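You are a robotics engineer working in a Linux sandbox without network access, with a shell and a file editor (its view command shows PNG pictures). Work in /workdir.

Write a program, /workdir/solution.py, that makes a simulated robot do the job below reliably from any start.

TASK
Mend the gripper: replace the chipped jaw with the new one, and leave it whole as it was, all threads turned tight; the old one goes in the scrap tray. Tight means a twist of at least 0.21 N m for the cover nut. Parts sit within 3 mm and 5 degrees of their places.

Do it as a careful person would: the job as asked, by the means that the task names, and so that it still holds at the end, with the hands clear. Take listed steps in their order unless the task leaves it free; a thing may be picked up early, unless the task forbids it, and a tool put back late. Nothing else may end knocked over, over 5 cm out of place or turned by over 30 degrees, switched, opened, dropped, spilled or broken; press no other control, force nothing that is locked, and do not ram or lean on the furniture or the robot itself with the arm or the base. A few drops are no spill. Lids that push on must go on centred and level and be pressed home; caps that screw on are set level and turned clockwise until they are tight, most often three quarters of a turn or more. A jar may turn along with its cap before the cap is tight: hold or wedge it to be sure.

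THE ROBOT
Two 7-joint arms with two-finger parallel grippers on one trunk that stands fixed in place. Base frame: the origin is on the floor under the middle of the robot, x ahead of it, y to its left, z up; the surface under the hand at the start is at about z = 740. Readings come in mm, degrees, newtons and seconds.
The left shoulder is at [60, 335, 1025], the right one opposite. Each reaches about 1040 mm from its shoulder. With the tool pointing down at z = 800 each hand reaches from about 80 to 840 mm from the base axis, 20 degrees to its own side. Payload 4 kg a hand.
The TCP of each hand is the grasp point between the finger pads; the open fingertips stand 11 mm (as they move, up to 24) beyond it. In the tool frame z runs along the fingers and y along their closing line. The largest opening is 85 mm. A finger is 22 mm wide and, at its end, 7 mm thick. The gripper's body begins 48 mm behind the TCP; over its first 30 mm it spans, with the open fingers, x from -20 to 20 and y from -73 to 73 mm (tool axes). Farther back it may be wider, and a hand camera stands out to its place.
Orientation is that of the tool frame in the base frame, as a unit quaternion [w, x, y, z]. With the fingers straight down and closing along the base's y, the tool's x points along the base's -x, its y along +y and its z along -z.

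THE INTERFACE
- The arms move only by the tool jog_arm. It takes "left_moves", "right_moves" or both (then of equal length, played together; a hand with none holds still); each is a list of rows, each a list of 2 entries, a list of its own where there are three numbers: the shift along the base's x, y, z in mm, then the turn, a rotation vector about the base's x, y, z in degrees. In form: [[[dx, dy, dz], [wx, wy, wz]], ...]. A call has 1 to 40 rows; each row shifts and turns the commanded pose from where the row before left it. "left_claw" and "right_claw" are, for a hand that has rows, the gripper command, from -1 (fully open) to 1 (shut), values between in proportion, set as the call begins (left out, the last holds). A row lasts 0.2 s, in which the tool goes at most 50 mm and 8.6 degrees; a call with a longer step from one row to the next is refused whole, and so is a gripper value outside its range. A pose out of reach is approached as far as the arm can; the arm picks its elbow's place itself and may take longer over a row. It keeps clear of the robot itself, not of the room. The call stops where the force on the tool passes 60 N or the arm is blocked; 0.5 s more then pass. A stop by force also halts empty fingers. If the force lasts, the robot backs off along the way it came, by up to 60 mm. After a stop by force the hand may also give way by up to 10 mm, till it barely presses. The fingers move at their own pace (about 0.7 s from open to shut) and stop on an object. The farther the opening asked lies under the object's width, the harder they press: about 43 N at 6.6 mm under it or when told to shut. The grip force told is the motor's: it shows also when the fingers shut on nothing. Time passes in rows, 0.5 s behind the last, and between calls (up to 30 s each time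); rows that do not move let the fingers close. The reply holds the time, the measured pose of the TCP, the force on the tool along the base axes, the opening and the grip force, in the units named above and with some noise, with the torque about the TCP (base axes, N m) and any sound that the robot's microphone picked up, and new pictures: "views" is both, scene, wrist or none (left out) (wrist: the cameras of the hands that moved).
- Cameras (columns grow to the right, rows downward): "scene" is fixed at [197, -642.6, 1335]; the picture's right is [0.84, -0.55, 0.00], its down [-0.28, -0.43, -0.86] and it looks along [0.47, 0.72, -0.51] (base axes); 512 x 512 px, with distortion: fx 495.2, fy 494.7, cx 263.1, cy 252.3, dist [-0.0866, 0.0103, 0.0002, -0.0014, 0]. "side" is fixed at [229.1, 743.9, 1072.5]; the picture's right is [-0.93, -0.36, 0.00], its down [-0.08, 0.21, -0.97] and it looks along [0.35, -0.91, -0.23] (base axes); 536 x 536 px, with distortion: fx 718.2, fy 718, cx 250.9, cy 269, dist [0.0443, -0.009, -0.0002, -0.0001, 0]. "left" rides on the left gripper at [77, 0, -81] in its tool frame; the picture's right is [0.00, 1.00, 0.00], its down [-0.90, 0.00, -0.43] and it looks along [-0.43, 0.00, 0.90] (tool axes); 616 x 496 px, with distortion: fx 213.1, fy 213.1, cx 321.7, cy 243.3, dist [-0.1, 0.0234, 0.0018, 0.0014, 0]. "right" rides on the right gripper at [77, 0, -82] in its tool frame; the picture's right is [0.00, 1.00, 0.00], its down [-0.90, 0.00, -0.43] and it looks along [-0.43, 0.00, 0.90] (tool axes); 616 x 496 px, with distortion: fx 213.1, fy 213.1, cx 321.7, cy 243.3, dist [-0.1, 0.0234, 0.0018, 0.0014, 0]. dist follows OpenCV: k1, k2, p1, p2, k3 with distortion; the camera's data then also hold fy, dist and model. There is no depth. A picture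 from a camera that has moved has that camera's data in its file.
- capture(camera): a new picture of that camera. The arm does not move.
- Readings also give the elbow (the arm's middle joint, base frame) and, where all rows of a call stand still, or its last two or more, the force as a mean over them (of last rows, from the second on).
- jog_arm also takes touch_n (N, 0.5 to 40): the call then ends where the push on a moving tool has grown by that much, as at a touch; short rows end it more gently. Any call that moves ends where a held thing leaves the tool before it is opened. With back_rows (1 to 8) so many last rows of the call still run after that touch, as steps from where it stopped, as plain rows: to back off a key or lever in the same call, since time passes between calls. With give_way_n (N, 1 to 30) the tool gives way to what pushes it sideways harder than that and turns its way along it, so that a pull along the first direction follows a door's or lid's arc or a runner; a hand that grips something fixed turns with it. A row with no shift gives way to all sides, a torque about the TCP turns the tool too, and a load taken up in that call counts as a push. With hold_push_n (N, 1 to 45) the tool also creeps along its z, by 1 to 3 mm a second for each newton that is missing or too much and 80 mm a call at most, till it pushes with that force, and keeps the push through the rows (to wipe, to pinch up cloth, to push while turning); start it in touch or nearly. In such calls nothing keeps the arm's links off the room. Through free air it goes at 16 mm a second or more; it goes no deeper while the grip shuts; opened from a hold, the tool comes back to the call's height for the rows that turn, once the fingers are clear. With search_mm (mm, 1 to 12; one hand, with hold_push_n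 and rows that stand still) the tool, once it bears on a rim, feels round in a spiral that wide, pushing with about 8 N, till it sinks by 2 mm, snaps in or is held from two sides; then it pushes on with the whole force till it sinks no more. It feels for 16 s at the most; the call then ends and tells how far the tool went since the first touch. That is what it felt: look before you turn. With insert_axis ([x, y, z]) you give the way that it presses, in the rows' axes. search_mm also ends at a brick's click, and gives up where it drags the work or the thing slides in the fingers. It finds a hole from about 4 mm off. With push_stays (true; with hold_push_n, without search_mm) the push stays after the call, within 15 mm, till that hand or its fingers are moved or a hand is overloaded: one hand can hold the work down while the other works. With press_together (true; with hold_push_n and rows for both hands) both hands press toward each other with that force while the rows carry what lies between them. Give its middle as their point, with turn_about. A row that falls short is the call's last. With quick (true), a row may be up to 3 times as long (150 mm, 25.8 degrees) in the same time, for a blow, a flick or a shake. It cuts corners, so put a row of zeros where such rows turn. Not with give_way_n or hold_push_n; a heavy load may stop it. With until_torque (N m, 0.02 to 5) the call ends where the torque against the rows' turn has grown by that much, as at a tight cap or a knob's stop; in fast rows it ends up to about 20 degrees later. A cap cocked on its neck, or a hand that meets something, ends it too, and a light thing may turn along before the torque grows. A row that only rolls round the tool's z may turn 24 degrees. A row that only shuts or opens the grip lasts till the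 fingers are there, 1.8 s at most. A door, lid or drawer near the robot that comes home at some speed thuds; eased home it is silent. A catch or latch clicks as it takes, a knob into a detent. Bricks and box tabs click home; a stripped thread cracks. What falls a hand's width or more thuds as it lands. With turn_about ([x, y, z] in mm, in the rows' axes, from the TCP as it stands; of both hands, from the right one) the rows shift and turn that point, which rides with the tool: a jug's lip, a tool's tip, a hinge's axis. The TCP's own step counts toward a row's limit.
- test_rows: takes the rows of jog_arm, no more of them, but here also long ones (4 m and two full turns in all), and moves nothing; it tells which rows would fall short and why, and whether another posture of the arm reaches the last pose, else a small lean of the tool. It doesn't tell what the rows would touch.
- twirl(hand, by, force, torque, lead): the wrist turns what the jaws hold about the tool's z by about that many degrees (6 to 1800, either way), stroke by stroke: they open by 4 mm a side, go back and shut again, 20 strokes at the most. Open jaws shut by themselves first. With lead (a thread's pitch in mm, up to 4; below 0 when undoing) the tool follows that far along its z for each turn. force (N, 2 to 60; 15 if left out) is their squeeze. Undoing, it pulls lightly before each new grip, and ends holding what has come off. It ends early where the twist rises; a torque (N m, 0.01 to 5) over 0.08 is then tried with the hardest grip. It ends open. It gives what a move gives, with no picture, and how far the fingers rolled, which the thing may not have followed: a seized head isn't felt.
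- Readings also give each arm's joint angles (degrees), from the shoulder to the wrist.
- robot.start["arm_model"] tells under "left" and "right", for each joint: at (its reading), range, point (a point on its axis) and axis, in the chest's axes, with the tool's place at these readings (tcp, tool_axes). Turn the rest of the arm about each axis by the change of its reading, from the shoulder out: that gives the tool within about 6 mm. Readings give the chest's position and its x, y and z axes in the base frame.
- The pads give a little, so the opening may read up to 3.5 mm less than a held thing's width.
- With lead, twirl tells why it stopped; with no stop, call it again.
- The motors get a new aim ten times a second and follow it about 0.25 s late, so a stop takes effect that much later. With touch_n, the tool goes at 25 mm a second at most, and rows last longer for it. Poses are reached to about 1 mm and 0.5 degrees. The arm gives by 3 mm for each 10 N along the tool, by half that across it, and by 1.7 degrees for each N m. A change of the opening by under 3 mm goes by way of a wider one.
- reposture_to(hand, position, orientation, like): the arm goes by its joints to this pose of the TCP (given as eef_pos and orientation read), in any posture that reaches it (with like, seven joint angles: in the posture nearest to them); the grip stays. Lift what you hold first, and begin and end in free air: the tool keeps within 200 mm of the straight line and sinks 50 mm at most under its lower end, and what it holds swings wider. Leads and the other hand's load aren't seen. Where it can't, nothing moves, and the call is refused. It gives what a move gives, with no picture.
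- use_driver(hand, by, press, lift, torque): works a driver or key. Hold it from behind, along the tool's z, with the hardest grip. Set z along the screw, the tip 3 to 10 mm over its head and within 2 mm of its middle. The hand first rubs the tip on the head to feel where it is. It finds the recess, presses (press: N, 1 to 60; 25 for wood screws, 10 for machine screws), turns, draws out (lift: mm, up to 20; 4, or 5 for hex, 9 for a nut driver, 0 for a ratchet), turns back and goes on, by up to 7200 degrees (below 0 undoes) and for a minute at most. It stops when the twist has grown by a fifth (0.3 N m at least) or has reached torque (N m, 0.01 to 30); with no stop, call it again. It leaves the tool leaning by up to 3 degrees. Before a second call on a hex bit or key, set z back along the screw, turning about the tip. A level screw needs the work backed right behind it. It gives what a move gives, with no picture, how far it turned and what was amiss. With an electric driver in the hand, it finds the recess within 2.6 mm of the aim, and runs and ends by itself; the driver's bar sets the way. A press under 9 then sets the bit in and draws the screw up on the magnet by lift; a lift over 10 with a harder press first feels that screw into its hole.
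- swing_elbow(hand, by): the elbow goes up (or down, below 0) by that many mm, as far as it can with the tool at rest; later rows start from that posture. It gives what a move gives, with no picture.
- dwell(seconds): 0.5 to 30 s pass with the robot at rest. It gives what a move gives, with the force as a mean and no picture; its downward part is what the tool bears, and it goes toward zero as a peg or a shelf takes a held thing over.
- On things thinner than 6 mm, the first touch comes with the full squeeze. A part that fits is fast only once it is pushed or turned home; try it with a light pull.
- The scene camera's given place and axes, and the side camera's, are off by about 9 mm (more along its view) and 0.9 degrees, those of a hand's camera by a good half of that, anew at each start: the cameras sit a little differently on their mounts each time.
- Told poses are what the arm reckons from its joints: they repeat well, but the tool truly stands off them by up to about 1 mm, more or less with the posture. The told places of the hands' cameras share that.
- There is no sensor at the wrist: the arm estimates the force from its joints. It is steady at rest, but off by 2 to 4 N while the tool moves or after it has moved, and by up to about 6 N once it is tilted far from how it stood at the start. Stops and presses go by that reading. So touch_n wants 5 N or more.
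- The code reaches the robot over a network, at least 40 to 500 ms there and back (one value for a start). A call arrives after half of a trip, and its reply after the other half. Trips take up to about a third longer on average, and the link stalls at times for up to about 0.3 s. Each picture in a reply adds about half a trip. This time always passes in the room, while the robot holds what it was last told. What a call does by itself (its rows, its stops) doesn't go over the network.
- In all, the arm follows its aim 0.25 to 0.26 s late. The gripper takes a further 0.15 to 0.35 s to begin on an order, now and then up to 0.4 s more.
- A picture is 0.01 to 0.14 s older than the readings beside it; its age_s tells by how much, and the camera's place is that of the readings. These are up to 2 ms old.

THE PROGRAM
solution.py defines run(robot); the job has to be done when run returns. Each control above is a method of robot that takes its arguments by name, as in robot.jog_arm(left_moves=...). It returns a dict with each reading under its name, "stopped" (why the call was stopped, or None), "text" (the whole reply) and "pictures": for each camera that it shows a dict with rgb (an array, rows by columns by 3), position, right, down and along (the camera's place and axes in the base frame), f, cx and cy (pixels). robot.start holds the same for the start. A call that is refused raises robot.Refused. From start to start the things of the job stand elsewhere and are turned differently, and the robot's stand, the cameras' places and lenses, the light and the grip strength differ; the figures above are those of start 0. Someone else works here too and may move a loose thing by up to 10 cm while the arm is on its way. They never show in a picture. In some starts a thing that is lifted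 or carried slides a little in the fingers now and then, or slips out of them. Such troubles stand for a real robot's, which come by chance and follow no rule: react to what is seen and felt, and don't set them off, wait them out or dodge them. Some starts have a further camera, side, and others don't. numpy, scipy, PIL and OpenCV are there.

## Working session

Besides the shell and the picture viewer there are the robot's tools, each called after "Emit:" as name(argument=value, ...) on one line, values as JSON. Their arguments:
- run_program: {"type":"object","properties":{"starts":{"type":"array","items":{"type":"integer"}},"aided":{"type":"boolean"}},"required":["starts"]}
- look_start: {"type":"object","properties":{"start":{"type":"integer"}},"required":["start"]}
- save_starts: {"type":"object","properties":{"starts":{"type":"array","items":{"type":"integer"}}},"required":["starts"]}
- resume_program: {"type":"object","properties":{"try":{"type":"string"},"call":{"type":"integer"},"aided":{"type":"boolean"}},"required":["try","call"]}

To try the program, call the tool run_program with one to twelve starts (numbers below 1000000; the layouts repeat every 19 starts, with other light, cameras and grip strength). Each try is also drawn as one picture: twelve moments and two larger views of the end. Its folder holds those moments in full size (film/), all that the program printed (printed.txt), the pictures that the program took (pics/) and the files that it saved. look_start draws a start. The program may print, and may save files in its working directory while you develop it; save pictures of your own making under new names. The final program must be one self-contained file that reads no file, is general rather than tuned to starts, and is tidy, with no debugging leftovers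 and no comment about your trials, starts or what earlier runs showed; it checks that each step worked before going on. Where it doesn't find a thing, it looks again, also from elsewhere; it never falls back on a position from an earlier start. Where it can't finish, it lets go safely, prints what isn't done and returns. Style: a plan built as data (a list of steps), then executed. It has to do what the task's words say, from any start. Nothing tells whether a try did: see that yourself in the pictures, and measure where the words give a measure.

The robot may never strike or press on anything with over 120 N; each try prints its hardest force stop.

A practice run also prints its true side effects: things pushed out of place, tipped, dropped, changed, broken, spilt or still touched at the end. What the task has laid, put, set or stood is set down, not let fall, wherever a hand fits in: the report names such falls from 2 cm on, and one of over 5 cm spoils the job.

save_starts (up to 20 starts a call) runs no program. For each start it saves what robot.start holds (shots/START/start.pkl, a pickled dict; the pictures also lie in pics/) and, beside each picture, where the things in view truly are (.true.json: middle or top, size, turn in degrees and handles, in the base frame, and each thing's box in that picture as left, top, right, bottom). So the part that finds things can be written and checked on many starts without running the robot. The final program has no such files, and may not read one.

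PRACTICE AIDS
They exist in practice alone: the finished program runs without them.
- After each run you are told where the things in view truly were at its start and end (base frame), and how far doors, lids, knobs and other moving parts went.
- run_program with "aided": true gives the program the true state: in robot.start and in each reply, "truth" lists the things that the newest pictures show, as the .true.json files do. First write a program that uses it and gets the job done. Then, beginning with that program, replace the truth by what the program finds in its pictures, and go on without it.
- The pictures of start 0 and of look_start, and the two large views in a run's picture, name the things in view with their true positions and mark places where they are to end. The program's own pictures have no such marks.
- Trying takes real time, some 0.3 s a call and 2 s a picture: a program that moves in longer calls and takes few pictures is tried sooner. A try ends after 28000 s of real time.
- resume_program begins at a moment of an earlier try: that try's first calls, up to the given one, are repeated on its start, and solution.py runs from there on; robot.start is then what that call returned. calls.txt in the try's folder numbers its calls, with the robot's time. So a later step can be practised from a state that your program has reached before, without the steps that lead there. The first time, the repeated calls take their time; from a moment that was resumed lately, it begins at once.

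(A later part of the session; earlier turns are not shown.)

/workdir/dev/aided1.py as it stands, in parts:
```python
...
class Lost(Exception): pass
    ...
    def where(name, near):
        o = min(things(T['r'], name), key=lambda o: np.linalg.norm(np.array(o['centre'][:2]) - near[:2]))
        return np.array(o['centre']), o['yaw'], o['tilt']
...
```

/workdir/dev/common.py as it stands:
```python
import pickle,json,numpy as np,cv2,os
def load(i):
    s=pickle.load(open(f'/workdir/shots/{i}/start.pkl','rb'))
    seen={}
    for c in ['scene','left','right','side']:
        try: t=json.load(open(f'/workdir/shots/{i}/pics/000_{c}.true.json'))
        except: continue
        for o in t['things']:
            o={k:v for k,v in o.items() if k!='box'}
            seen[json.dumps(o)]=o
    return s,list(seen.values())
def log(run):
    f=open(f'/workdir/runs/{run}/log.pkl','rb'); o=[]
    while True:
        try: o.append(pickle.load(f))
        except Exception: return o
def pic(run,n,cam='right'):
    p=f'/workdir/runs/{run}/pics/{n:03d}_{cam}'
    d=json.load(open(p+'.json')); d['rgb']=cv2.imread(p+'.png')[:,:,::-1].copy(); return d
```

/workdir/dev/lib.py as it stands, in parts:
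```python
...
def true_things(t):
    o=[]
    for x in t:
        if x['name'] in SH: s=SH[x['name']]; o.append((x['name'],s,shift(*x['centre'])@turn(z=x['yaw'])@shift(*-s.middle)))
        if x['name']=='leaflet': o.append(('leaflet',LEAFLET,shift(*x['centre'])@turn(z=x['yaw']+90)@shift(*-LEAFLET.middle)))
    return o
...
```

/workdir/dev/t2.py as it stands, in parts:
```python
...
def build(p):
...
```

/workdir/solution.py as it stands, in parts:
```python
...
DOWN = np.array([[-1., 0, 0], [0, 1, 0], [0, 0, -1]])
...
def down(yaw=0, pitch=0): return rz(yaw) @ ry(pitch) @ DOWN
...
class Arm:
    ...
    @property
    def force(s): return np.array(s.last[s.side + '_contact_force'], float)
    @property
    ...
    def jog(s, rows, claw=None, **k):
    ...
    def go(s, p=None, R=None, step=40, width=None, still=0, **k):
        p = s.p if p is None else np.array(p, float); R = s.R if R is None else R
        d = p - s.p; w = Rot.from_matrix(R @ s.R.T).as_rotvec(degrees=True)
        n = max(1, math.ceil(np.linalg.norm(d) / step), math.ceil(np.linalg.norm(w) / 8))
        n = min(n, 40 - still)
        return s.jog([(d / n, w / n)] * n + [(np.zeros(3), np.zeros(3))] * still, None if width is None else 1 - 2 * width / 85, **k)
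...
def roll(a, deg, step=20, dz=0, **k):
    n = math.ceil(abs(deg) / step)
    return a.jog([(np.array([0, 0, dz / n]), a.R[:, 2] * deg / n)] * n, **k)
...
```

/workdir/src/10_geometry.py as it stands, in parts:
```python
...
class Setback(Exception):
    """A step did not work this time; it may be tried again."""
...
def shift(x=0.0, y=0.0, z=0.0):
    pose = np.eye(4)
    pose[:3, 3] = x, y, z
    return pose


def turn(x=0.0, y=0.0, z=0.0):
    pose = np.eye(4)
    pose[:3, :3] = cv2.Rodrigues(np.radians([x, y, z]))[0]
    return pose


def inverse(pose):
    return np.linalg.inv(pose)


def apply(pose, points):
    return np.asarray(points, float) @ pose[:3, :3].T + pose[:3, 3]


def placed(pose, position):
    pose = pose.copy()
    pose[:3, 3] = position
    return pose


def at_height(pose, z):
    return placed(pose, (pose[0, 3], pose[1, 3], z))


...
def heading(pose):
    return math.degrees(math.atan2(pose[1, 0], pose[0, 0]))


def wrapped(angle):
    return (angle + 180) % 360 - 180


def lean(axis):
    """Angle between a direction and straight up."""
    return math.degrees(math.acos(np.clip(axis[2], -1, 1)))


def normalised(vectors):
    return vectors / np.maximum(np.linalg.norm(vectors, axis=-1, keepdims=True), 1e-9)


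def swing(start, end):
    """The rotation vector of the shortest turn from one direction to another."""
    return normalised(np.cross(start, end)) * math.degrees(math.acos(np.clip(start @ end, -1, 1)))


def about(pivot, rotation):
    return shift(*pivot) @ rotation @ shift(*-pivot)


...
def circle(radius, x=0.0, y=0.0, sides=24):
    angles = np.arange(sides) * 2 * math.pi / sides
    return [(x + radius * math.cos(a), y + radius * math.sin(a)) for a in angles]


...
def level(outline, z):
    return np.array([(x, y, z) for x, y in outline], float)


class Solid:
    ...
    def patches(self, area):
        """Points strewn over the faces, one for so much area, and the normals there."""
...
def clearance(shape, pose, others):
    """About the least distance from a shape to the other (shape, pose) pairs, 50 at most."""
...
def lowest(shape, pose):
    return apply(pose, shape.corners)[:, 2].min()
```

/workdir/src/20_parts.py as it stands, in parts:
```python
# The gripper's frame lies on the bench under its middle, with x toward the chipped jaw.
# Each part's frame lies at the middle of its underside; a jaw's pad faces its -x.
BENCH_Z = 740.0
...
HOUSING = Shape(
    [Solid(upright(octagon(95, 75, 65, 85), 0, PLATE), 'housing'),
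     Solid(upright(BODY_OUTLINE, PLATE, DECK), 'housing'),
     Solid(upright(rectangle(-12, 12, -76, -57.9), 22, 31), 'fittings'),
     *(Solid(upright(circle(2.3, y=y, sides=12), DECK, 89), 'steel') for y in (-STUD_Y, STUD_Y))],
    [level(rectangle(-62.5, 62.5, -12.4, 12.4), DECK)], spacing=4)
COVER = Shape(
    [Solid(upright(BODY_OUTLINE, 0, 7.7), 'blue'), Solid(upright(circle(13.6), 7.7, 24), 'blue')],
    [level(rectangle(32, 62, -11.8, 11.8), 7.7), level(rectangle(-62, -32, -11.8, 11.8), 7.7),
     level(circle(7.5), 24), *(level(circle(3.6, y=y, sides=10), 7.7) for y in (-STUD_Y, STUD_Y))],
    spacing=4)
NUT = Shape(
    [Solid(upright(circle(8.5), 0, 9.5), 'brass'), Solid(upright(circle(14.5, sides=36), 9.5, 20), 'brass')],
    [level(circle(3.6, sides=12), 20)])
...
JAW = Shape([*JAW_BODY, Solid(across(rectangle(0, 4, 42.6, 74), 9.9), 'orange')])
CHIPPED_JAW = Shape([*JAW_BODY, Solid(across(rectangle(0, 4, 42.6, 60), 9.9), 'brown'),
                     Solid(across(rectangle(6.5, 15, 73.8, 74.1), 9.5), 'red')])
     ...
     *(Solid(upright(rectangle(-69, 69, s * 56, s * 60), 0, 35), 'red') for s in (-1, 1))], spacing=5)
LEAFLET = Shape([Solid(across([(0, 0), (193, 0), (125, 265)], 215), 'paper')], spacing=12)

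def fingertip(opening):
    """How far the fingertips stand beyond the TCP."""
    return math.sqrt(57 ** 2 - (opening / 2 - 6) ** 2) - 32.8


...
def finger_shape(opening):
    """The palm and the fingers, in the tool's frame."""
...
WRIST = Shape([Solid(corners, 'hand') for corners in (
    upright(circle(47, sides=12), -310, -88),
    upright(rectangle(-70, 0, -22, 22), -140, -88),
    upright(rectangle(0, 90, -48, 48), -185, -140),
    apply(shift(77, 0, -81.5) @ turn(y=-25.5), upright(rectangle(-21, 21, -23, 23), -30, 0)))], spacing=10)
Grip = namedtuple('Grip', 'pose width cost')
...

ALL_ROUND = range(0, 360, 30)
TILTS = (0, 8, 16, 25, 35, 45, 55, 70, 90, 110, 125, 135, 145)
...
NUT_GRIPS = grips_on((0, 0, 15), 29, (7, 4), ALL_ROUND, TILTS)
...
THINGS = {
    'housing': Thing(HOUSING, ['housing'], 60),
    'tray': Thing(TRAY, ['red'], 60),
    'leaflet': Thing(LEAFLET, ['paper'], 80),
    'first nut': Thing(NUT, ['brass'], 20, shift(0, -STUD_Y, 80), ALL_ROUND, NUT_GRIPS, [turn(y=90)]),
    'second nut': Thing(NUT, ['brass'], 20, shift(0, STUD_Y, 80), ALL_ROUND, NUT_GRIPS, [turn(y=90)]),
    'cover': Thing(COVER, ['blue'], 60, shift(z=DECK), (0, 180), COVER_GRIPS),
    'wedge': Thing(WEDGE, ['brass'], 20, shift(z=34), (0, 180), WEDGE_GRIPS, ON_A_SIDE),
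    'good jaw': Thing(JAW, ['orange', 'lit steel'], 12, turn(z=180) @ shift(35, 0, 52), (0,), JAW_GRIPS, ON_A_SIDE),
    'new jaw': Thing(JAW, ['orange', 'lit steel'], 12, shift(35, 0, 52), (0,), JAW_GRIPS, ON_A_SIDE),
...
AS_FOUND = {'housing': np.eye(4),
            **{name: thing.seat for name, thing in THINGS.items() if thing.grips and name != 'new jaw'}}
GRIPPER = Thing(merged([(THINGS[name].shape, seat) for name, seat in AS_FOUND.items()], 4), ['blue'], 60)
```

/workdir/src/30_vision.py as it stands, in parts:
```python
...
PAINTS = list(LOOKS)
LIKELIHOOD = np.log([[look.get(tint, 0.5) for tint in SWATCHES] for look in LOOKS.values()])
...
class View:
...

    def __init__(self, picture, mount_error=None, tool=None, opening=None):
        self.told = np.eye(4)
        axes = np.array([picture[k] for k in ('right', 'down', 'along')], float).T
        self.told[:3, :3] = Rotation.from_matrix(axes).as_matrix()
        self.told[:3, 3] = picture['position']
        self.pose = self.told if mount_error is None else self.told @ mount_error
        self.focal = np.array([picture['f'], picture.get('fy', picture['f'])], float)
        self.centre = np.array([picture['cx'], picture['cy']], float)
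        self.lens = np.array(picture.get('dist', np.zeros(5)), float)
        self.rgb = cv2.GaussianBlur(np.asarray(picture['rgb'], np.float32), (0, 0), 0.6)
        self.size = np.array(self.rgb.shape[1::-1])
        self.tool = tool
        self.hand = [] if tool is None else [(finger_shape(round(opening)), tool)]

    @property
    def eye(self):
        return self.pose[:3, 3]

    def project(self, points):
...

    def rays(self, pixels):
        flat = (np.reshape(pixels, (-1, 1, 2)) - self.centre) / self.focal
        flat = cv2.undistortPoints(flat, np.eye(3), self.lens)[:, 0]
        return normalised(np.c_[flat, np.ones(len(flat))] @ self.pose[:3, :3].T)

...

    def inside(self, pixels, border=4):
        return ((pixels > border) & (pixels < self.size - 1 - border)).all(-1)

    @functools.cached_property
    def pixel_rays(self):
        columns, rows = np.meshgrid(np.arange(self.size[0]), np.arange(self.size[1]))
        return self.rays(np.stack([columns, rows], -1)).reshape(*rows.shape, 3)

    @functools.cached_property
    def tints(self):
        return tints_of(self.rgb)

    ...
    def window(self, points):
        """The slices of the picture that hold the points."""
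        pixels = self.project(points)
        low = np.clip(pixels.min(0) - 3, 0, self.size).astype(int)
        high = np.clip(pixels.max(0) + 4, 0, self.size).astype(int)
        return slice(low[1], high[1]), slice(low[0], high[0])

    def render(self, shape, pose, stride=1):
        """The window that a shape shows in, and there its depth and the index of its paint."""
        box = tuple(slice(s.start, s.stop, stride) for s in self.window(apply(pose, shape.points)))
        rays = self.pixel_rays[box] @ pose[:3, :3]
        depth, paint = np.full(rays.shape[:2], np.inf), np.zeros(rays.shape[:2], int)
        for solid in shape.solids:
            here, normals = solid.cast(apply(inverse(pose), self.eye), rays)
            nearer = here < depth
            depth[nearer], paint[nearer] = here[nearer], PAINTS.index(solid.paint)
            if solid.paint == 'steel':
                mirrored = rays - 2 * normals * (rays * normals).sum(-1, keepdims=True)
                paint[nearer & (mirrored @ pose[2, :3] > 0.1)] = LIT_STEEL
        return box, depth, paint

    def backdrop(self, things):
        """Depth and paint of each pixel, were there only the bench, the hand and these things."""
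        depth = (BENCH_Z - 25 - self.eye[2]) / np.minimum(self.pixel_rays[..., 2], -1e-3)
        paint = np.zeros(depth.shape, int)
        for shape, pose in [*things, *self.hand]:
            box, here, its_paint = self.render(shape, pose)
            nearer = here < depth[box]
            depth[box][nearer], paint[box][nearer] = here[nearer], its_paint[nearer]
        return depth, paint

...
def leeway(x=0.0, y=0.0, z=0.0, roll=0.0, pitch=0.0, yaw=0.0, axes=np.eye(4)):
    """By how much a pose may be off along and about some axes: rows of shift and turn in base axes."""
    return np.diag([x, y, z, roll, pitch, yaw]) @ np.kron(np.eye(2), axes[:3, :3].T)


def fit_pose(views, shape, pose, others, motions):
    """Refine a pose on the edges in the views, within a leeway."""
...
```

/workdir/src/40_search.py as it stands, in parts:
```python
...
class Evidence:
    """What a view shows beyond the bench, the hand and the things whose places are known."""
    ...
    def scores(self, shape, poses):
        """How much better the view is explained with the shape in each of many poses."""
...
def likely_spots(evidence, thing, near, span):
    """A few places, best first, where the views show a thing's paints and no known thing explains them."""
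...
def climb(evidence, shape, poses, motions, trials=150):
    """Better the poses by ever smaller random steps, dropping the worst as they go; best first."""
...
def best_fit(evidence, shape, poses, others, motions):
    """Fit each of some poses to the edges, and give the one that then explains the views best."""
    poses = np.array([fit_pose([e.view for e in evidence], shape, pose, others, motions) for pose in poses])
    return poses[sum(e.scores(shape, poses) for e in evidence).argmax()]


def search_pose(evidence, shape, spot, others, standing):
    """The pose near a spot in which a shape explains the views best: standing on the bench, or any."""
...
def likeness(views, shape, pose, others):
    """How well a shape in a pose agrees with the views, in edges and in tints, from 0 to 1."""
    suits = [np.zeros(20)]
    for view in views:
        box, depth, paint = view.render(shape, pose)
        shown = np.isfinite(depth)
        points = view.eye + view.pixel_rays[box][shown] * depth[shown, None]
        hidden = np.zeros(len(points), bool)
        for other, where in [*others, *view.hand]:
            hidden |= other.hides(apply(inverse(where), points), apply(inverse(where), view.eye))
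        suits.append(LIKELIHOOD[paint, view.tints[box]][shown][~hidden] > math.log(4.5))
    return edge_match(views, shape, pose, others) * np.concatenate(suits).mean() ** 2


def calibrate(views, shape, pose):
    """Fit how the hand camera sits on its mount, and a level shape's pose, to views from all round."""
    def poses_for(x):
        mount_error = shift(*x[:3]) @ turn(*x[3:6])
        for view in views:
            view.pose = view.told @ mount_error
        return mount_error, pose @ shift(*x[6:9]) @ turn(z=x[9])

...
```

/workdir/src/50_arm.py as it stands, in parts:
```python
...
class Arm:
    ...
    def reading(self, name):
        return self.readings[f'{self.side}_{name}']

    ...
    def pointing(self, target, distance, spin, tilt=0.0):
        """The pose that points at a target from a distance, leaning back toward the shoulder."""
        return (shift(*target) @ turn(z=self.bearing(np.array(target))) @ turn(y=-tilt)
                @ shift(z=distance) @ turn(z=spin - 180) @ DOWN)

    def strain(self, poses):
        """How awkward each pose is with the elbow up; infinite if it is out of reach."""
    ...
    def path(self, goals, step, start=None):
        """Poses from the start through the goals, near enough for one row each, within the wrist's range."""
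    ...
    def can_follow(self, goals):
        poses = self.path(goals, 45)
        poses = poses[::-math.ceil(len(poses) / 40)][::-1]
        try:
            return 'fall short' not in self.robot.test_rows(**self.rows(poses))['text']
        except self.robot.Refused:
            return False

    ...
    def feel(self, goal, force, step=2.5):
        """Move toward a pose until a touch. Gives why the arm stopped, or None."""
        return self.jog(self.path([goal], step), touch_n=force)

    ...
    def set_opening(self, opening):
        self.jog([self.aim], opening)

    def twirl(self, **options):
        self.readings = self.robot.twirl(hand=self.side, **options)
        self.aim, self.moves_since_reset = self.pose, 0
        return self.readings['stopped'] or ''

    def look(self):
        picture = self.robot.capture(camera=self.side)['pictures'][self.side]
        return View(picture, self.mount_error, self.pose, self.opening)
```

```bash
cd /workdir; sed -i 's/across(\[(0, 0), (193, 0), (125, 265)\], 215)/across([(-127, 0), (127, 0), (0, 265)], 212)/' src/20_parts.py
sed -i "s/@turn(z=x\['yaw'\]+90)@shift(\*-LEAFLET.middle)/@turn(z=x['yaw']+90)@shift(31,0,-133)/" dev/lib.py
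cat > src/60_bench.py <<'E'
# ---------------------------------------------------------------- knowing the bench

SURVEYS = [[(560, -330, 130), (580, -100, 130), (560, 130, 130)],
           [(520, 150, -90), (600, -60, 0), (620, -250, -120), (520, -450, 60)]]
CALIBRATION_VIEWS = [(135, 28), (135, 0), (45, 0), (-45, 28), (-45, 0), (-135, 0)]
SEARCH_OFFSETS = [(0, 0, 0), (-110, 0, 0), (0, -150, 0), (0, 150, 0), (110, 0, 0)]
LIKE_ENOUGH = 0.27


class Bench:
    """Where the things are, how to look for them, and how the hand gets round them."""

    def __init__(self, arm):
        self.arm = arm
        self.where = {}
        self.views = []
        self.held, self.in_hand = None, None

    @property
    def z(self):
        return self.where['housing'][2, 3]

    def seat(self, name):
        return self.where['housing'] @ THINGS[name].seat

    def middle(self, name):
        return apply(self.where[name], THINGS[name].shape.middle)

    def others(self, *names):
        return [(THINGS[name].shape, pose) for name, pose in self.where.items() if name not in (*names, self.held)]

    def load(self):
        return [(THINGS[self.held].shape, self.arm.pose @ self.in_hand)] if self.held else []

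    def room(self, tool, opening):
        """The least distance from the hand, and what it holds, to the bench and the things on it."""
        pieces = [(finger_shape(round(opening)), tool), (WRIST, tool)]
        if self.held:
            pieces.append((THINGS[self.held].shape, tool @ self.in_hand))
        return min(min(clearance(shape, pose, self.others()), lowest(shape, pose) - self.z) for shape, pose in pieces)

    def travel(self, goal, opening=None):
        """Go up, across as low as is safe, and down to a pose."""
        arm = self.arm
        widest = max(arm.opening, opening or 0)
        for z in np.arange(min(arm.aim[2, 3], goal[2, 3]), 1150, 10):
            ends = [at_height(pose, max(z, pose[2, 3])) for pose in (arm.aim, goal)]
            if all(self.room(pose, widest) > 13 for pose in arm.path(ends, 15, start=ends[0])):
                break
        if not self.held:
            return arm.go(*ends, goal, opening=opening)
        arm.go(ends[0], step=15)
        self.check_grip()
        arm.go(ends[1], step=30)
        self.check_grip()
        if ends[1][2, 3] > goal[2, 3] + 1:
            arm.go(goal, step=5, touch_n=8)
            self.check_grip()

    def holding(self):
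        return self.arm.opening > 5 and self.arm.reading('grip_force') > 5

    def check_grip(self):
        if not self.holding():
            raise Setback(f'the {self.held} slipped out of the fingers')
        self.where[self.held] = self.arm.pose @ self.in_hand

    def look_at(self, target, spin, height, tilt=0):
        """A view of a point from about the given height over the bench, leaning as far as the reach needs."""
        for angle, more in itertools.product(range(tilt, 60, 4), (0, 30, 60)):
            distance = (self.z + height + more - target[2]) / math.cos(math.radians(angle))
            pose = self.arm.pointing(target, max(distance, 60), spin, angle)
            if np.isfinite(self.arm.strain(pose)) and self.room(pose, 85) > 20:
                self.travel(pose, 85)
                return [self.arm.look()]
        return []

    def best_match(self, thing, views, others, near, span, standing):
        """The likeliest pose of a thing round a point, and its likeness."""
        evidence = [Evidence(view, others) for view in views]
        best = None, 0.0
        for spot in likely_spots(evidence, thing, near, span):
            pose = search_pose(evidence, thing.shape, spot, others, standing)
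            best = max(best, (pose, likeness(views, thing.shape, pose, others)), key=lambda match: match[1])
            if best[1] > 1.5 * LIKE_ENOUGH:
                break
        return best

    def find_gripper(self):
        """Survey the bench, then measure the gripper and the hand camera's mounting from close by."""
        arm, survey = self.arm, []
        for targets in SURVEYS:
            for x, y, spin in targets:
                arm.go(arm.pointing((x, y, BENCH_Z), 320, spin, 15), opening=85)
                survey.append(arm.look())
            pose, match = self.best_match(GRIPPER, survey, [], np.array([560, -100]), 600, standing=True)
            if match > LIKE_ENOUGH / 2:
                break
        else:
            raise Setback('the gripper is not to be seen')
        self.where = {name: pose @ seat for name, seat in AS_FOUND.items()}
        close = [view for spin, tilt in CALIBRATION_VIEWS for view in self.look_at(self.middle('cover'), spin, 168, tilt)]
        arm.mount_error, pose = calibrate(close, GRIPPER.shape, pose)
        evidence = [Evidence(view, [(HOUSING, pose), (COVER, pose @ AS_FOUND['cover'])]) for view in close]
        either_way = np.array([pose, pose @ turn(z=180)])
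        chipped = sum(e.scores(CHIPPED_JAW, either_way @ AS_FOUND['chipped jaw'])
                      + e.scores(JAW, either_way @ AS_FOUND['good jaw']) for e in evidence)
        pose = either_way[chipped.argmax()]
        if likeness(close, GRIPPER.shape, pose, []) < 1.5 * LIKE_ENOUGH:
            raise Setback('the gripper could not be measured')
        self.where = {name: pose @ seat for name, seat in AS_FOUND.items()}
        for view in survey:
            view.mount(arm.mount_error)
        for name in ('leaflet', 'tray', 'new jaw'):
            found, match = self.best_match(THINGS[name], survey, self.others(), pose[:3, 3], 700, standing=True)
            if match > LIKE_ENOUGH:
                self.where[name] = found
            elif name != 'leaflet':
                self.search(name, self.middle('housing'), 500)

    def settled(self, name, pose):
        """A measured pose, made level and set on the bench or the seat where it nearly is so."""
        thing = THINGS[name]
        middle, axis = apply(pose, thing.shape.middle), pose[:3, 2]
        level_now = math.radians(lean(axis)) * thing.shape.radius < 2
        if level_now:
            pose = about(middle, turn(*swing(axis, UP))) @ pose
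            for z in [self.z] + ([self.seat(name)[2, 3]] if thing.grips else []):
                pose = at_height(pose, z) if abs(pose[2, 3] - z) < 2.2 else pose
        if thing.shape is NUT:
            across_it = self.where['housing'][:3, 1] if level_now else np.cross(UP, axis)
            x, y, _ = across_it @ pose[:3, :3]
            pose = pose @ turn(z=math.degrees(math.atan2(-x, y)))
        return pose

    def recognise(self, name, views, guesses):
        """Tell whether the views show a thing near one of some poses, and note where."""
        shape, others = THINGS[name].shape, self.others(name)
        evidence = [Evidence(view, others) for view in views]
        pose = best_fit(evidence, shape, guesses, others, leeway(3, 3, 2, 3, 3, 5))
        if likeness(views, shape, pose, others) < 1.5 * LIKE_ENOUGH:
            return False
        self.where[name] = self.settled(name, pose)
        return True

    def search(self, name, near, span):
        """Look for a thing in any pose: round a point, then from farther off, then closely at what shows."""
        thing, others = THINGS[name], self.others(name)
        for offset in SEARCH_OFFSETS:
            views = [view for spin in (120, 0, -120) for view in self.look_at(near + offset, spin, 200)]
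            for spot in likely_spots([Evidence(view, others) for view in views], thing, near + offset, span):
                self.views = views
                if np.linalg.norm((spot - near - offset)[:2]) > 50:
                    self.views = [view for spin in (-120, 0, 120) for view in self.look_at(spot, spin, 180)] or views
                pose, match = self.best_match(thing, self.views, others, spot, 20, standing=not thing.grips)
                if match > LIKE_ENOUGH:
                    self.where[name] = self.settled(name, pose)
                    return
        raise Setback(f'the {name} is not to be seen')

    def locate(self, name, *guesses):
        """Measure where a thing is now: where it was last, at one of the guesses, or wherever it has got to."""
        near = self.middle(name)
        spins = (90, -90) if self.arm.spin > 0 else (-90, 90)
        self.views = [view for spin in spins for view in self.look_at(near, spin, 170)]
        if not (self.views and self.recognise(name, self.views, [self.where[name], *guesses])):
            self.search(name, near, 260)

    def free_spots(self, name):
        """Spots that the last views show bare and that suit a part, each with a cost; the best first."""
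        radius = np.linalg.norm(THINGS[name].shape.corners[:, :2], axis=1).max() + 30
        centre = self.where['housing'][:3, 3]
        spots = centre + np.mgrid[-300:41:20, -340:341:20, 0:1].reshape(3, -1).T
        probes = spots[:, None] + level([(0, 0), *circle(radius / 2, sides=8), *circle(radius - 10, sides=16)], 0)
        bare = np.any([view.shows_bench(probes) for view in self.views], 0).all(1)
        costs = np.linalg.norm(spots - centre, axis=1) / 100 + np.linalg.norm(spots - self.middle(name), axis=1) / 50
        for other in self.where.keys() - {name}:
            shape, lane = THINGS[other].shape, (self.middle(other) - centre) * (1, 1, 0)
            bare &= shape.distance(apply(inverse(self.where[other]), spots + 5 * UP)) > radius
            if other != 'leaflet':
                along = np.clip((spots - centre) @ lane / (lane @ lane + 1), 0, 1)
                off_lane = np.linalg.norm(spots - centre - np.outer(along, lane), axis=1)
                costs += np.maximum(radius + 25 - off_lane, 0) / 25
        return [(costs[i], spots[i]) for i in np.argsort(costs) if bare[i]]


E
cat > src/70_job.py <<'E'
# ---------------------------------------------------------------- handling the parts

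SLACK = 8               # how much wider than a part the fingers open
STANDOFF = 42           # from how far back the hand closes in on a part
THREAD_LENGTH, PITCH = 6.0, 1.0
STROKE = 230            # how far the wrist turns a nut in one go
TIGHT_TORQUE = 0.42     # N m
Way = namedtuple('Way', 'grip goal place')


def resting(shape, orientation, spot):
    """The pose in which a shape so turned rests with its middle over a spot."""
    x, y, _ = apply(orientation, shape.middle)
    return shift(*(spot - (x, y, lowest(shape, orientation)))) @ orientation


class Fitter:
    """Moves the gripper's parts with the right hand."""

    def __init__(self, robot):
        self.arm, self.idle_arm = Arm(robot, 'right'), Arm(robot, 'left')
        self.bench = Bench(self.arm)
        self.tight = set()

    def park_idle_arm(self):
        self.idle_arm.go(self.idle_arm.pointing((380, 500, 1100), 0, np.clip(self.idle_arm.spin, -130, 130)))

    def survey(self):
        self.bench.find_gripper()

    def on_stud(self, name):
        """The seat over which a nut sits on its stud, or None."""
        pose = self.bench.where[name]
        if THINGS[name].shape is NUT and lean(pose[:3, 2]) < 10:
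            x, y, z = (pose - self.bench.seat(name))[:3, 3]
            return math.hypot(x, y) < 3 and abs(z) < THREAD_LENGTH + 2
        return False

    def is_at(self, name, place):
        thing, pose = THINGS[name], self.bench.where[name]
        if place == 'seat':
            gaps = [gap(pose, self.bench.seat(name) @ turn(z=angle)) for angle in thing.turns]
            return any(mm < 2.3 and degrees < 4 for mm, degrees in gaps)
        if place == 'tray':
            x, y, z = apply(inverse(self.bench.where['tray']) @ pose, thing.shape.corners).T
            return abs(x).max() < 74 and abs(y).max() < 59 and z.min() < 8
        return lean(pose[:3, 2]) < 1 and abs(pose[2, 3] - self.bench.z) < 1

    def goals(self, name, place):
        """The poses that would do for a part at a place, each with a cost."""
        thing, bench = THINGS[name], self.bench
        now = placed(bench.where[name], ZERO)
        if place == 'seat':
            rise = THREAD_LENGTH if thing.shape is NUT else 0
            play = -0.6 if thing.shape is JAW else 0
            return [(0.0, bench.seat(name) @ shift(play, 0, rise) @ turn(z=angle)) for angle in thing.turns]
        if place == 'tray':
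            spots = [(math.hypot(x, y) / 20, apply(bench.where['tray'], (x, y, 4)))
                     for x in (-24, 0, 24) for y in (-12, 0, 12)]
        else:
            spots = bench.free_spots(name)
            spots = spots[:3] + spots[3::len(spots) // 8 + 1]
        rests = {'bench': [np.eye(4)], 'tray': [np.eye(4), *thing.lying], 'side': thing.lying, 'open': [now]}[place]
        return [(cost + lean(rest[:3, 2]) / 30, resting(thing.shape, turn(z=heading(now) + angle) @ rest, spot))
                for cost, spot in spots for rest in rests for angle in ALL_ROUND]

    def choose_way(self, name, place):
        """The best grip and goal for a part: at the place, else one that gets it nearer to standing up."""
        arm, bench, thing = self.arm, self.bench, THINGS[name]
        pose = bench.where[name]
        tilt = lean(pose[:3, 2])

        def room_at(tool, grip):
            return min(bench.room(tool @ shift(z=-back), grip.width + SLACK) for back in (0, 15, STANDOFF))

        stages = [place] if tilt < 1 or place != 'seat' else []
        for stage in [*stages, 'bench', *(['side'] if tilt > 100 else []), 'open']:
            grips = rough_grips(thing.shape, pose) if stage == 'open' else thing.grips
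            if self.on_stud(name) or (thing.shape is NUT and stage == 'seat'):
                grips = [grip for grip in grips if lean(-grip.pose[:3, 2]) < 1]
            goals = self.goals(name, stage)
            if not (goals and grips):
                continue
            holds = np.array([grip.pose for grip in grips])
            costs = np.array([cost + gap(pose, goal)[1] / 90 + arm.strain(goal @ holds) for cost, goal in goals])
            costs += arm.strain(pose @ holds) + [grip.cost for grip in grips]
            room_to_pick = functools.cache(lambda i: room_at(pose @ grips[i].pose, grips[i]))
            order = np.argsort(costs, axis=None)[:np.isfinite(costs).sum()]
            for margin in (2.0, 0.3):
                ways = (Way(grips[i], goals[j][1], stage)
                        for j, i in zip(*np.unravel_index(order, costs.shape)) if room_to_pick(i) > margin)
                for way in itertools.islice(ways, 60):
                    start, end = pose @ way.grip.pose, way.goal @ way.grip.pose
                    top = max(start[2, 3], end[2, 3]) + (75 if thing.shape is not NUT else 30)
                    if (bench.room(end, way.grip.width + SLACK, name) > 0.3 and arm.can_follow(
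                            [start @ shift(z=-STANDOFF), start, at_height(start, top), at_height(end, top), end])):
                        return way
        raise Setback(f'the hand finds no way to take the {name}')

    def close_on(self, name, width):
        self.arm.set_opening(0)
        if not self.bench.holding() or abs(self.arm.opening - width) > 3.5:
            raise Setback(f'the fingers did not get hold of the {name}')

    def pick(self, name, way):
        """Take a last look at a part, grip it, free it and lift it."""
        arm, bench, shape, grip = self.arm, self.bench, THINGS[name].shape, way.grip
        pose, others = bench.where[name], bench.others(name)
        bench.travel(pose @ grip.pose @ shift(z=-STANDOFF), grip.width + SLACK)
        view = arm.look()
        if lean(pose[:3, 2]) < 1:
            pose = fit_pose([view], shape, pose, others, leeway(2, 2, yaw=3))
        else:
            pose = fit_pose([view, view, *bench.views], shape, pose, others, leeway(2, 2, 2, 4, 4, 4))
        if likeness([view], shape, pose, others) < LIKE_ENOUGH / 2:
            raise Setback(f'the {name} is no longer where it was')
        bench.where[name] = pose
        arm.go(pose @ grip.pose @ shift(z=-STANDOFF + 10), pose @ grip.pose, step=5, touch_n=10)
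        if self.on_stud(name):
            self.unscrew(name, grip)
        elif way.place == 'open':
            arm.set_opening(0)
        else:
            self.close_on(name, grip.width)
        bench.held, bench.in_hand = name, inverse(grip.pose)
        bench.check_grip()
        arm.go(shift(z=self.way_out(name, bench.where[name], 14)) @ arm.aim, step=5, touch_n=20)
        bench.check_grip()
        self.check_hold(arm.look())

    def way_out(self, name, pose, margin):
        """How far a part must rise from a pose to be clear of everything by a margin."""
        shape, others = THINGS[name].shape, self.bench.others(name)
        return next(rise for rise in range(14, 400, 2) if clearance(shape, shift(z=rise) @ pose, others) > margin)

    def check_hold(self, view):
        """Measure how the held part sits in the fingers, as it may have slid down or swung."""
        bench, tool = self.bench, self.arm.pose
        shape, pose, others = THINGS[bench.held].shape, tool @ bench.in_hand, bench.others()
        evidence = [Evidence(view, others)]
        slid = climb(evidence, shape, [pose], leeway(z=5) + leeway(pitch=6, axes=tool))[0]
        bench.in_hand = inverse(tool) @ best_fit(evidence, shape, [pose, slid], others,
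                                                 leeway(0.3, 0.5, 0.5, 0.5, 2, 1, axes=tool))

    def put(self, name, goal, place):
        """Carry the held part to a goal, feel it down onto it and let go."""
        arm, bench = self.arm, self.bench
        hover = shift(z=self.way_out(name, goal, 5))
        for _ in range(4):
            if place in ('seat', 'tray'):
                if np.linalg.norm((bench.where[name] - goal)[:2, 3]) > 8:
                    bench.travel(hover @ goal @ inverse(bench.in_hand))
                view = arm.look()
                self.check_hold(view)
                goal = bench.realign('housing' if place == 'seat' else 'tray', view) @ goal
                arm.go(hover @ goal @ inverse(bench.in_hand), step=10)
            else:
                bench.travel(hover @ goal @ inverse(bench.in_hand))
            if self.lower(name, goal, snug=place == 'seat'):
                break
            arm.go(at_height(arm.aim, (hover @ goal @ inverse(bench.in_hand))[2, 3]), step=5, touch_n=20)
            bench.check_grip()
        else:
            raise Setback(f'the {name} does not go down into its place')
        if THINGS[name].shape is NUT and place == 'seat':
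            self.screw_on(name)
        else:
            self.let_go()

    def lower(self, name, goal, snug):
        """Lower the held part until it bears, feeling for the way in if the fit is snug. Tell if it is down."""
        arm, bench = self.arm, self.bench

        def height():
            bench.check_grip()
            return lowest(THINGS[name].shape, bench.where[name]) - lowest(THINGS[name].shape, goal)

        arm.feel(shift(z=-6) @ goal @ inverse(bench.in_hand), 6)
        if not snug:
            return height() < 14
        before = math.inf
        while 1.3 < height() < before - 2:
            before = height()
            arm.jog([arm.aim] * 3, hold_push_n=10, search_mm=3, insert_axis=[0, 0, -1])
        if height() > 1.3:
            self.check_hold(arm.look())
        return height() < 1.8

    def let_go(self):
        arm, bench = self.arm, self.bench
        bench.held = None
        arm.set_opening(max(arm.opening + SLACK, 30))
        arm.go(arm.aim @ shift(z=-STANDOFF), step=12)

    def is_on_thread(self):
        """Pull lightly at the nut in the fingers."""
        start = self.arm.pose
        self.arm.feel(shift(z=5) @ self.arm.aim, 8, step=2)
        return self.arm.pose[2, 3] - start[2, 3] < 4 and self.arm.reading('contact_force')[2] < -4

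    def regrip_nut(self, name, position, spin, width):
        arm = self.arm
        arm.set_opening(width + SLACK)
        arm.roll(arm.spin - spin)
        arm.go(arm.pointing(position, 0, spin), step=5)
        self.close_on(name, width)

    def unscrew(self, name, grip):
        self.tight.discard(name)
        position = (self.bench.where[name] @ grip.pose)[:3, 3]
        highest = (self.bench.seat(name) @ grip.pose)[2, 3] + THREAD_LENGTH
        for _ in range(16):
            self.regrip_nut(name, position, -STROKE / 2, grip.width)
            self.arm.roll(-STROKE, rise=2)
            if not self.is_on_thread():
                return
            position[2] = min(position[2] + PITCH * STROKE / 360, highest)
        raise Setback(f'the {name} does not come off its stud')

    def screw_on(self, name):
        """Turn the nut that the hand holds on its stud clockwise until it is tight."""
        arm, bench, grip = self.arm, self.bench, NUT_GRIPS[0]
        seated = apply(bench.seat(name), (0, 0, 31.5))
        bench.held = None
        arm.roll(arm.spin + STROKE / 2, until_torque=0.35)
        for stroke in range(16):
            left = max(THREAD_LENGTH - 0.5 - stroke * PITCH * STROKE / 360, 0)
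            self.regrip_nut(name, seated + left * UP, STROKE / 2, grip.width)
            if arm.roll(STROKE, rise=-PITCH * STROKE / 360, until_torque=0.35):
                break
        arm.set_opening(grip.width + SLACK)
        arm.go(arm.pointing(seated, 0, 45), step=5)
        tight = any('torque asked for' in arm.twirl(by=180, force=40, torque=TIGHT_TORQUE, lead=PITCH) for _ in range(3))
        bench.where[name] = bench.seat(name)
        arm.go(arm.aim @ shift(z=-STANDOFF), step=12, opening=grip.width + SLACK)
        if not tight:
            raise Setback(f'the {name} does not get tight')
        self.tight.add(name)

    def free_hand(self, origin):
        """After a setback: put back what is still held, and back away."""
        arm, bench = self.arm, self.bench
        if bench.held and bench.holding():
            try:
                return self.put(bench.held, origin, 'bench')
            except Setback:
                arm.feel(at_height(arm.aim, bench.z), 6)
        if bench.holding():
            return self.let_go()
        bench.held = None
        arm.jog(arm.path([arm.aim @ shift(z=-STANDOFF)], 12))

    def bring(self, name, place):
        """Get a part to a place, whatever it takes: finding it again, turning it up, another try."""
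        bench = self.bench
        origin = bench.where[name]
        for _ in range(14):
            try:
                if place == 'tray':
                    bench.locate('tray')
                bench.locate(name, origin)
                needs_turning = THINGS[name].shape is NUT and place == 'seat' and name not in self.tight
                if self.is_at(name, place) and not needs_turning:
                    return
                origin = bench.where[name]
                way = self.choose_way(name, place)
                self.pick(name, way)
                self.put(name, way.goal, way.place)
            except Setback as setback:
                print(f'Trying again: {setback}.')
                self.free_hand(origin)
        raise Setback(f'the {name} could not be brought to the {place}')

    def withdraw(self):
        self.bench.travel(self.arm.pointing((450, -300, 1050), 0, 0), 85)


# ---------------------------------------------------------------- the plan

Step = namedtuple('Step', 'title action arguments', defaults=((),))
PLAN = [
    Step('move the left hand out of the way', Fitter.park_idle_arm),
    Step('find the gripper, the new jaw and the scrap tray', Fitter.survey),
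    Step('unscrew the first cover nut', Fitter.bring, ('first nut', 'bench')),
    Step('unscrew the second cover nut', Fitter.bring, ('second nut', 'bench')),
    Step('lift off the cover', Fitter.bring, ('cover', 'bench')),
    Step('take out the drive wedge', Fitter.bring, ('wedge', 'bench')),
    Step('put the chipped jaw in the scrap tray', Fitter.bring, ('chipped jaw', 'tray')),
    Step('set in the new jaw', Fitter.bring, ('new jaw', 'seat')),
    Step('see that the good jaw is in its place', Fitter.bring, ('good jaw', 'seat')),
    Step('put back the drive wedge', Fitter.bring, ('wedge', 'seat')),
    Step('put back the cover', Fitter.bring, ('cover', 'seat')),
    Step('screw the second cover nut tight', Fitter.bring, ('second nut', 'seat')),
    Step('screw the first cover nut tight', Fitter.bring, ('first nut', 'seat')),
    Step('take the hand away', Fitter.withdraw),
]


def run(robot):
    fitter = Fitter(robot)
    for number, step in enumerate(PLAN):
        try:
            step.action(fitter, *step.arguments)
        except (Setback, robot.Refused) as trouble:
            print(f'Stopped: {trouble}. Not done:', '; '.join(later.title for later in PLAN[number:]))
            return
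    print('The gripper is mended.')
E
python - <<'E'
s=open('/workdir/src/60_bench.py').read()
s=s.replace("def room(self, tool, opening):","def room(self, tool, opening, *without):").replace("""        return min(min(clearance(shape, pose, self.others()), lowest(shape, pose) - self.z) for shape, pose in pieces)""","""        others = self.others(*without)
        return min(min(clearance(shape, pose, others), lowest(shape, pose) - self.z) for shape, pose in pieces)""")
s=s.replace('''    def free_spots(self, name):''','''    def realign(self, name, view):
        """Measure the housing or the tray from right over it; gives the motion from where it was thought to be."""
        shape, before, others = THINGS[name].shape, self.where[name], self.others(name) + self.load()
        pose = before
        if name == 'tray':
            pose = climb([Evidence(view, others)], shape, [pose], leeway(50, 50, yaw=15), 400)[0]
        pose = fit_pose([view], shape, pose, others, leeway(3, 3, yaw=2))
        if likeness([view], shape, pose, others) < LIKE_ENOUGH / 2:
            raise Setback(f'the {name} is no longer where it was')
        for other in self.where:
            if other == name or np.linalg.norm((self.where[other] - before)[:2, 3]) < 60:
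                self.where[other] = pose @ inverse(before) @ self.where[other]
        return pose @ inverse(before)

    def free_spots(self, name):''')
open('/workdir/src/60_bench.py','w').write(s)
s=open('/workdir/src/30_vision.py').read()
s=s.replace("def __init__(self, picture, mount_error=None, tool=None, opening=None):","def __init__(self, picture, mount_error, tool, opening):")
s=s.replace("        self.pose = self.told if mount_error is None else self.told @ mount_error\n","        self.mount(mount_error)\n")
s=s.replace("""        self.tool = tool
        self.hand = [] if tool is None else [(finger_shape(round(opening)), tool)]
""","""        self.hand = [(finger_shape(round(opening)), tool)]

    def mount(self, error):
        self.pose = self.told @ error
""")
a=s.index("    def rays(self, pixels):"); b=s.index("    def inside(")
s=s[:a]+s[b:]
s=s.replace("""    def pixel_rays(self):
        columns, rows = np.meshgrid(np.arange(self.size[0]), np.arange(self.size[1]))
        return self.rays(np.stack([columns, rows], -1)).reshape(*rows.shape, 3)
""","""    def rays(self):
        \"\"\"Each pixel's direction in the camera's axes.\"\"\"
        flat = (np.stack(np.meshgrid(*map(np.arange, self.size)), -1) - self.centre) / self.focal
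        flat = cv2.undistortPoints(flat.reshape(-1, 1, 2), np.eye(3), self.lens).reshape(flat.shape)
        return normalised(np.dstack([flat, np.ones(flat.shape[:2])])).astype(np.float32)
""")
s=s.replace("rays = self.pixel_rays[box] @ pose[:3, :3]","rays = self.rays[box] @ (self.pose[:3, :3].T @ pose[:3, :3])").replace("np.minimum(self.pixel_rays[..., 2], -1e-3)","np.minimum(self.rays @ self.pose[2, :3], -1e-3)")
s=s.replace("""    def render(self, shape, pose, stride=1):""","""    def shows_bench(self, points):
        pixels = self.project(points)
        columns, rows = np.moveaxis(np.clip(pixels, 0, self.size - 1).astype(int), -1, 0)
        return self.inside(pixels) & (LIKELIHOOD[PAINTS.index('bench'), self.tints[rows, columns]] > 0)

    def render(self, shape, pose):""").replace("box = tuple(slice(s.start, s.stop, stride) for s in self.window(apply(pose, shape.points)))","box = self.window(apply(pose, shape.points))")
open('/workdir/src/30_vision.py','w').write(s)
s=open('/workdir/src/40_search.py').read()
s=s.replace("view.eye + view.pixel_rays[box][shown] * depth[shown, None]","apply(view.pose, view.rays[box][shown] * depth[shown, None])").replace("view.pose = view.told @ mount_error","view.mount(mount_error)")
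open('/workdir/src/40_search.py','w').write(s)
s=open('/workdir/src/20_parts.py').read()
s=s.replace('''ALL_ROUND = range''','''def rough_grips(shape, pose):
    """Grips from above across whatever a shape offers in a pose, in its own frame."""
    grips, surface = [], np.vstack([solid.patches(8)[0] for solid in shape.solids])
    for solid, way, bite in itertools.product(shape.solids, range(0, 360, 15), (8, 2)):
        point = apply(pose, solid.corners.mean(0))
        hold = inverse(pose) @ shift(*point) @ turn(z=way) @ DOWN
        x, y, z = apply(inverse(hold), surface).T
        y = y[(abs(x) < 11) & (z < bite)]
        width = np.ptp(y)
        if width < 70:
            grips.append(Grip(hold @ shift(0, y.min() + width / 2, bite - fingertip(width)), width, width / 3 - bite))
    return grips


ALL_ROUND = range''')
open('/workdir/src/20_parts.py','w').write(s)
E
cat > dev/trace.py <<'E'


# ======== development tracing (not part of the final program)
import pickle, time, sys, traceback
np.set_printoptions(precision=1, suppress=True, linewidth=200)
TN = {'first nut': 'cover nut', 'second nut': 'cover nut', 'cover': 'gripper cover', 'wedge': 'drive wedge', 'good jaw': 'gripper jaw', 'new jaw': 'new jaw', 'chipped jaw': 'chipped jaw', 'tray': 'scrap tray'}
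class D: truth = None; f = None; t0 = time.time(); clock = 0; pics = 0; fitter = None; robot = None; depth = 0; hook = None
def L(*a): print(f'[{D.robot.n} {D.clock:.0f}s {time.time() - D.t0:.0f}r]', ' ' * D.depth, *a, file=D.f)
def P(T): return f'{T[:3, 3]} h{heading(T):.1f} l{lean(T[:3, 2]):.1f}'
def err(name, T):
    m = apply(T, THINGS[name].shape.middle); c = [o for o in D.truth or [] if o['name'] == TN.get(name)]
    if not c: return ''
    o = min(c, key=lambda o: np.linalg.norm(m - o['centre']))
    return f"ERR {m - o['centre']} yaw {wrapped(heading(T) - o['yaw']):.1f} tilt {o['tilt']}"
class Rec:
    def __init__(s, robot):
        s._r = robot; s.start = robot.start; s.Refused = robot.Refused; s.n = 0
        s._f = open('log.pkl', 'wb'); s._put('start', {}, robot.start)
    def _put(s, name, k, r):
        r = dict(r); r['pictures'] = list(r.get('pictures') or {})
        pickle.dump((s.n, '', name, k, r), s._f); s._f.flush()
    def __getattr__(s, name):
        f = getattr(s._r, name)
        def call(**k):
            r = f(**k); s.n += 1; s._put(name, k, r); D.clock = r.get('clock', D.clock)
            if name == 'capture': D.truth = r.get('truth'); D.pics += 1
            if name == 'test_rows' and 'short' in r['text']: L('test_rows', r['text'][:150])
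            elif r.get('stopped') or r.get('heard') or 'search_mm' in k or 'out of reach' in r['text']:
                L(name, [x for x in k if 'moves' not in x], r.get('right_eef_pos'), 'F', r.get('right_contact_force'), 'T', r.get('right_wrist_torque'), 'w', r.get('right_grip_width'), '|', str(r['stopped'])[:130], r.get('heard') or '', [l[:160] for l in r['text'].split('\n') if 'out of reach' in l])
            return r
        return call
def wrap(owner, name, before=None, after=None):
    f = owner[name] if isinstance(owner, dict) else getattr(owner, name)
    def g(*a, **k):
        if before: before(*a, **k)
        D.depth += 1
        try: r = f(*a, **k)
        finally: D.depth -= 1
        if after: after(r, *a, **k)
        return r
    if isinstance(owner, dict): owner[name] = g
    else: setattr(owner, name, g)
def note(kind, name, views, pose):
    b = D.fitter.bench
    pickle.dump(dict(kind=kind, name=name, n=D.robot.n, views=[v.meta for v in views], pose=pose, where=dict(b.where), held=b.held, in_hand=b.in_hand, mount=b.arm.mount_error), D.notes); D.notes.flush()
def _look(v, arm): v.meta = dict(pic=D.pics, tool=arm.pose, opening=arm.opening, truth=D.truth)
wrap(Arm, 'look', after=_look)
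wrap(Fitter, '__init__', after=lambda r, s, robot: setattr(D, 'fitter', s))
wrap(globals(), 'likeness', after=lambda r, views, shape, pose, others: L(f'likeness {r:.2f}', [v.meta['pic'] for v in views], P(pose)))
wrap(Bench, 'find_gripper', after=lambda r, b: L('mount', P(b.arm.mount_error), {n: P(p) for n, p in b.where.items() if n not in AS_FOUND or n == 'housing'}))
wrap(Bench, 'locate', after=lambda r, b, name, *g: (L('LOCATED', name, P(b.where[name]), err(name, b.where[name])), note('locate', name, b.views, b.where[name])))
wrap(Bench, 'search', before=lambda b, name, near, span: L('SEARCH', name, near))
wrap(Bench, 'realign', after=lambda r, b, name, view: (L('realign', name, P(b.where[name])), note('realign', name, [view], b.where[name])))
wrap(Fitter, 'choose_way', after=lambda w, f, name, place: L('WAY', name, w.place, 'grip', P(w.grip.pose), round(w.grip.width), 'goal', P(w.goal), [(round(np.linalg.norm(t)), round(s)) for t, s in map(f.arm.angles, (f.bench.where[name] @ w.grip.pose, w.goal @ w.grip.pose))]))
wrap(Fitter, 'check_hold', before=lambda f, v: L('hold was', P(f.bench.in_hand), err(f.bench.held, f.arm.pose @ f.bench.in_hand), 'w', f.arm.opening),
     after=lambda r, f, v: (L('hold now', P(f.bench.in_hand), err(f.bench.held, f.arm.pose @ f.bench.in_hand)), note('hold', f.bench.held, [v], f.arm.pose @ f.bench.in_hand)))
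wrap(Fitter, 'lower', after=lambda r, f, name, goal, *a, **k: L('LOWERED', name, r, (f.bench.where[name] - goal)[:3, 3]))
wrap(Fitter, 'is_on_thread', before=lambda f: setattr(D, 'z', f.arm.pose[2, 3]), after=lambda r, f: L('thread', r, round(f.arm.pose[2, 3] - D.z, 1), f.arm.reading('contact_force'), f.arm.opening))
_print = print
def print(*a, file=None, **k):
    if file is None: L('PRINT', *a); _print(*[str(x)[:110] for x in a])
    else: _print(*a, file=file, **k)
_run = run
def run(robot):
    D.f = open('log.txt', 'w', buffering=1); D.notes = open('notes.pkl', 'wb'); D.robot = Rec(robot)
    try: _run(D.robot)
    except Exception: L(traceback.format_exc()); raise
E
cat > dev/build.sh <<'E'
#!/bin/sh
# usage: build.sh [extra dev files...]
cd /workdir; cat src/*.py "$@" > solution.py; python -c "import solution" && wc -l solution.py
E
chmod +x dev/build.sh; time dev/build.sh dev/trace.py
```

```text
1426 solution.py
real	0m0.672s
user	0m0.541s
sys	0m0.055s
```

Emit:
run_program(starts=[1], aided=true)

```text
start 1: the program ran to its end; ended at 1893 s after 843 calls; force stops 0; side effects: none; picture: runs/010_start1/film.png
truly, at the start (base frame, mm): gripper jaw middle [590.0, -65.0, 829.0], turned 90.0 degrees; new jaw middle [468.0, -182.0, 777.0], turned 83.0 degrees; gripper cover middle [590.0, -100.0, 824.0], turned -90.0 degrees; cover nut middle [546.0, -100.0, 830.0], turned -90.0 degrees; cover nut middle [634.0, -100.0, 830.0], turned -90.0 degrees; chipped jaw middle [590.0, -135.0, 829.0], turned -90.0 degrees; scrap top [610.0, 200.0, 744.0], turned -90.0 degrees; scrap tray middle [610.0, 200.0, 757.0], turned -90.0 degrees
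truly, at the end (base frame, mm): gripper jaw middle [590.0, -65.0, 829.0], turned 90.0 degrees; new jaw middle [590.0, -136.0, 829.0], turned -90.0 degrees; drive wedge middle [590.0, -100.0, 802.0], turned -90.0 degrees; gripper cover middle [589.0, -100.0, 824.0], turned -90.0 degrees; cover nut middle [546.0, -100.0, 830.0], turned -65.0 degrees; cover nut middle [634.0, -100.0, 830.0], turned -64.0 degrees; chipped jaw middle [599.0, 177.0, 781.0], turned -119.0 degrees; scrap top [610.0, 200.0, 744.0], turned -90.0 degrees
Trying again: the arm stopped on its way (stopped in row 4 (right hand): the force on the tool changed by as m
Trying again: the arm stopped on its way (stopped in row 4 (right hand): the force on the tool changed by as m
Trying again: the arm stopped on its way (stopped in row 4 (right hand): the force on the tool changed by as m
Trying again: the arm stopped on its way (stopped in row 4 (right hand): the force on the tool changed by as m
Trying again: the arm stopped on its way (stopped in row 4 (right hand): the force on the tool changed by as m
Trying again: the arm stopped on its way (stopped in row 4 (right hand): the force on the tool changed by as m
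Trying again: the arm stopped on its way (stopped in row 4 (right hand): the force on the tool changed by as m
Trying again: the arm stopped on its way (stopped in row 4 (right hand): the force on the tool changed by as m
Trying again: the arm stopped on its way (stopped in row 5 (right hand): the force on the tool changed by as m
Trying again: the arm stopped on its way (stopped in row 4 (right hand): the force on the tool changed by as m
Trying again: the arm stopped on its way (stopped in row 5 (right hand): the force on the tool changed by as m
Trying again: the arm stopped on its way (stopped in row 4 (right hand): the force on the tool changed by as m
Trying again: the arm stopped on its way (stopped in row 4 (right hand): the force on the tool changed by as m
Trying again: the wedge is no longer where it was.
The gripper is mended.
```

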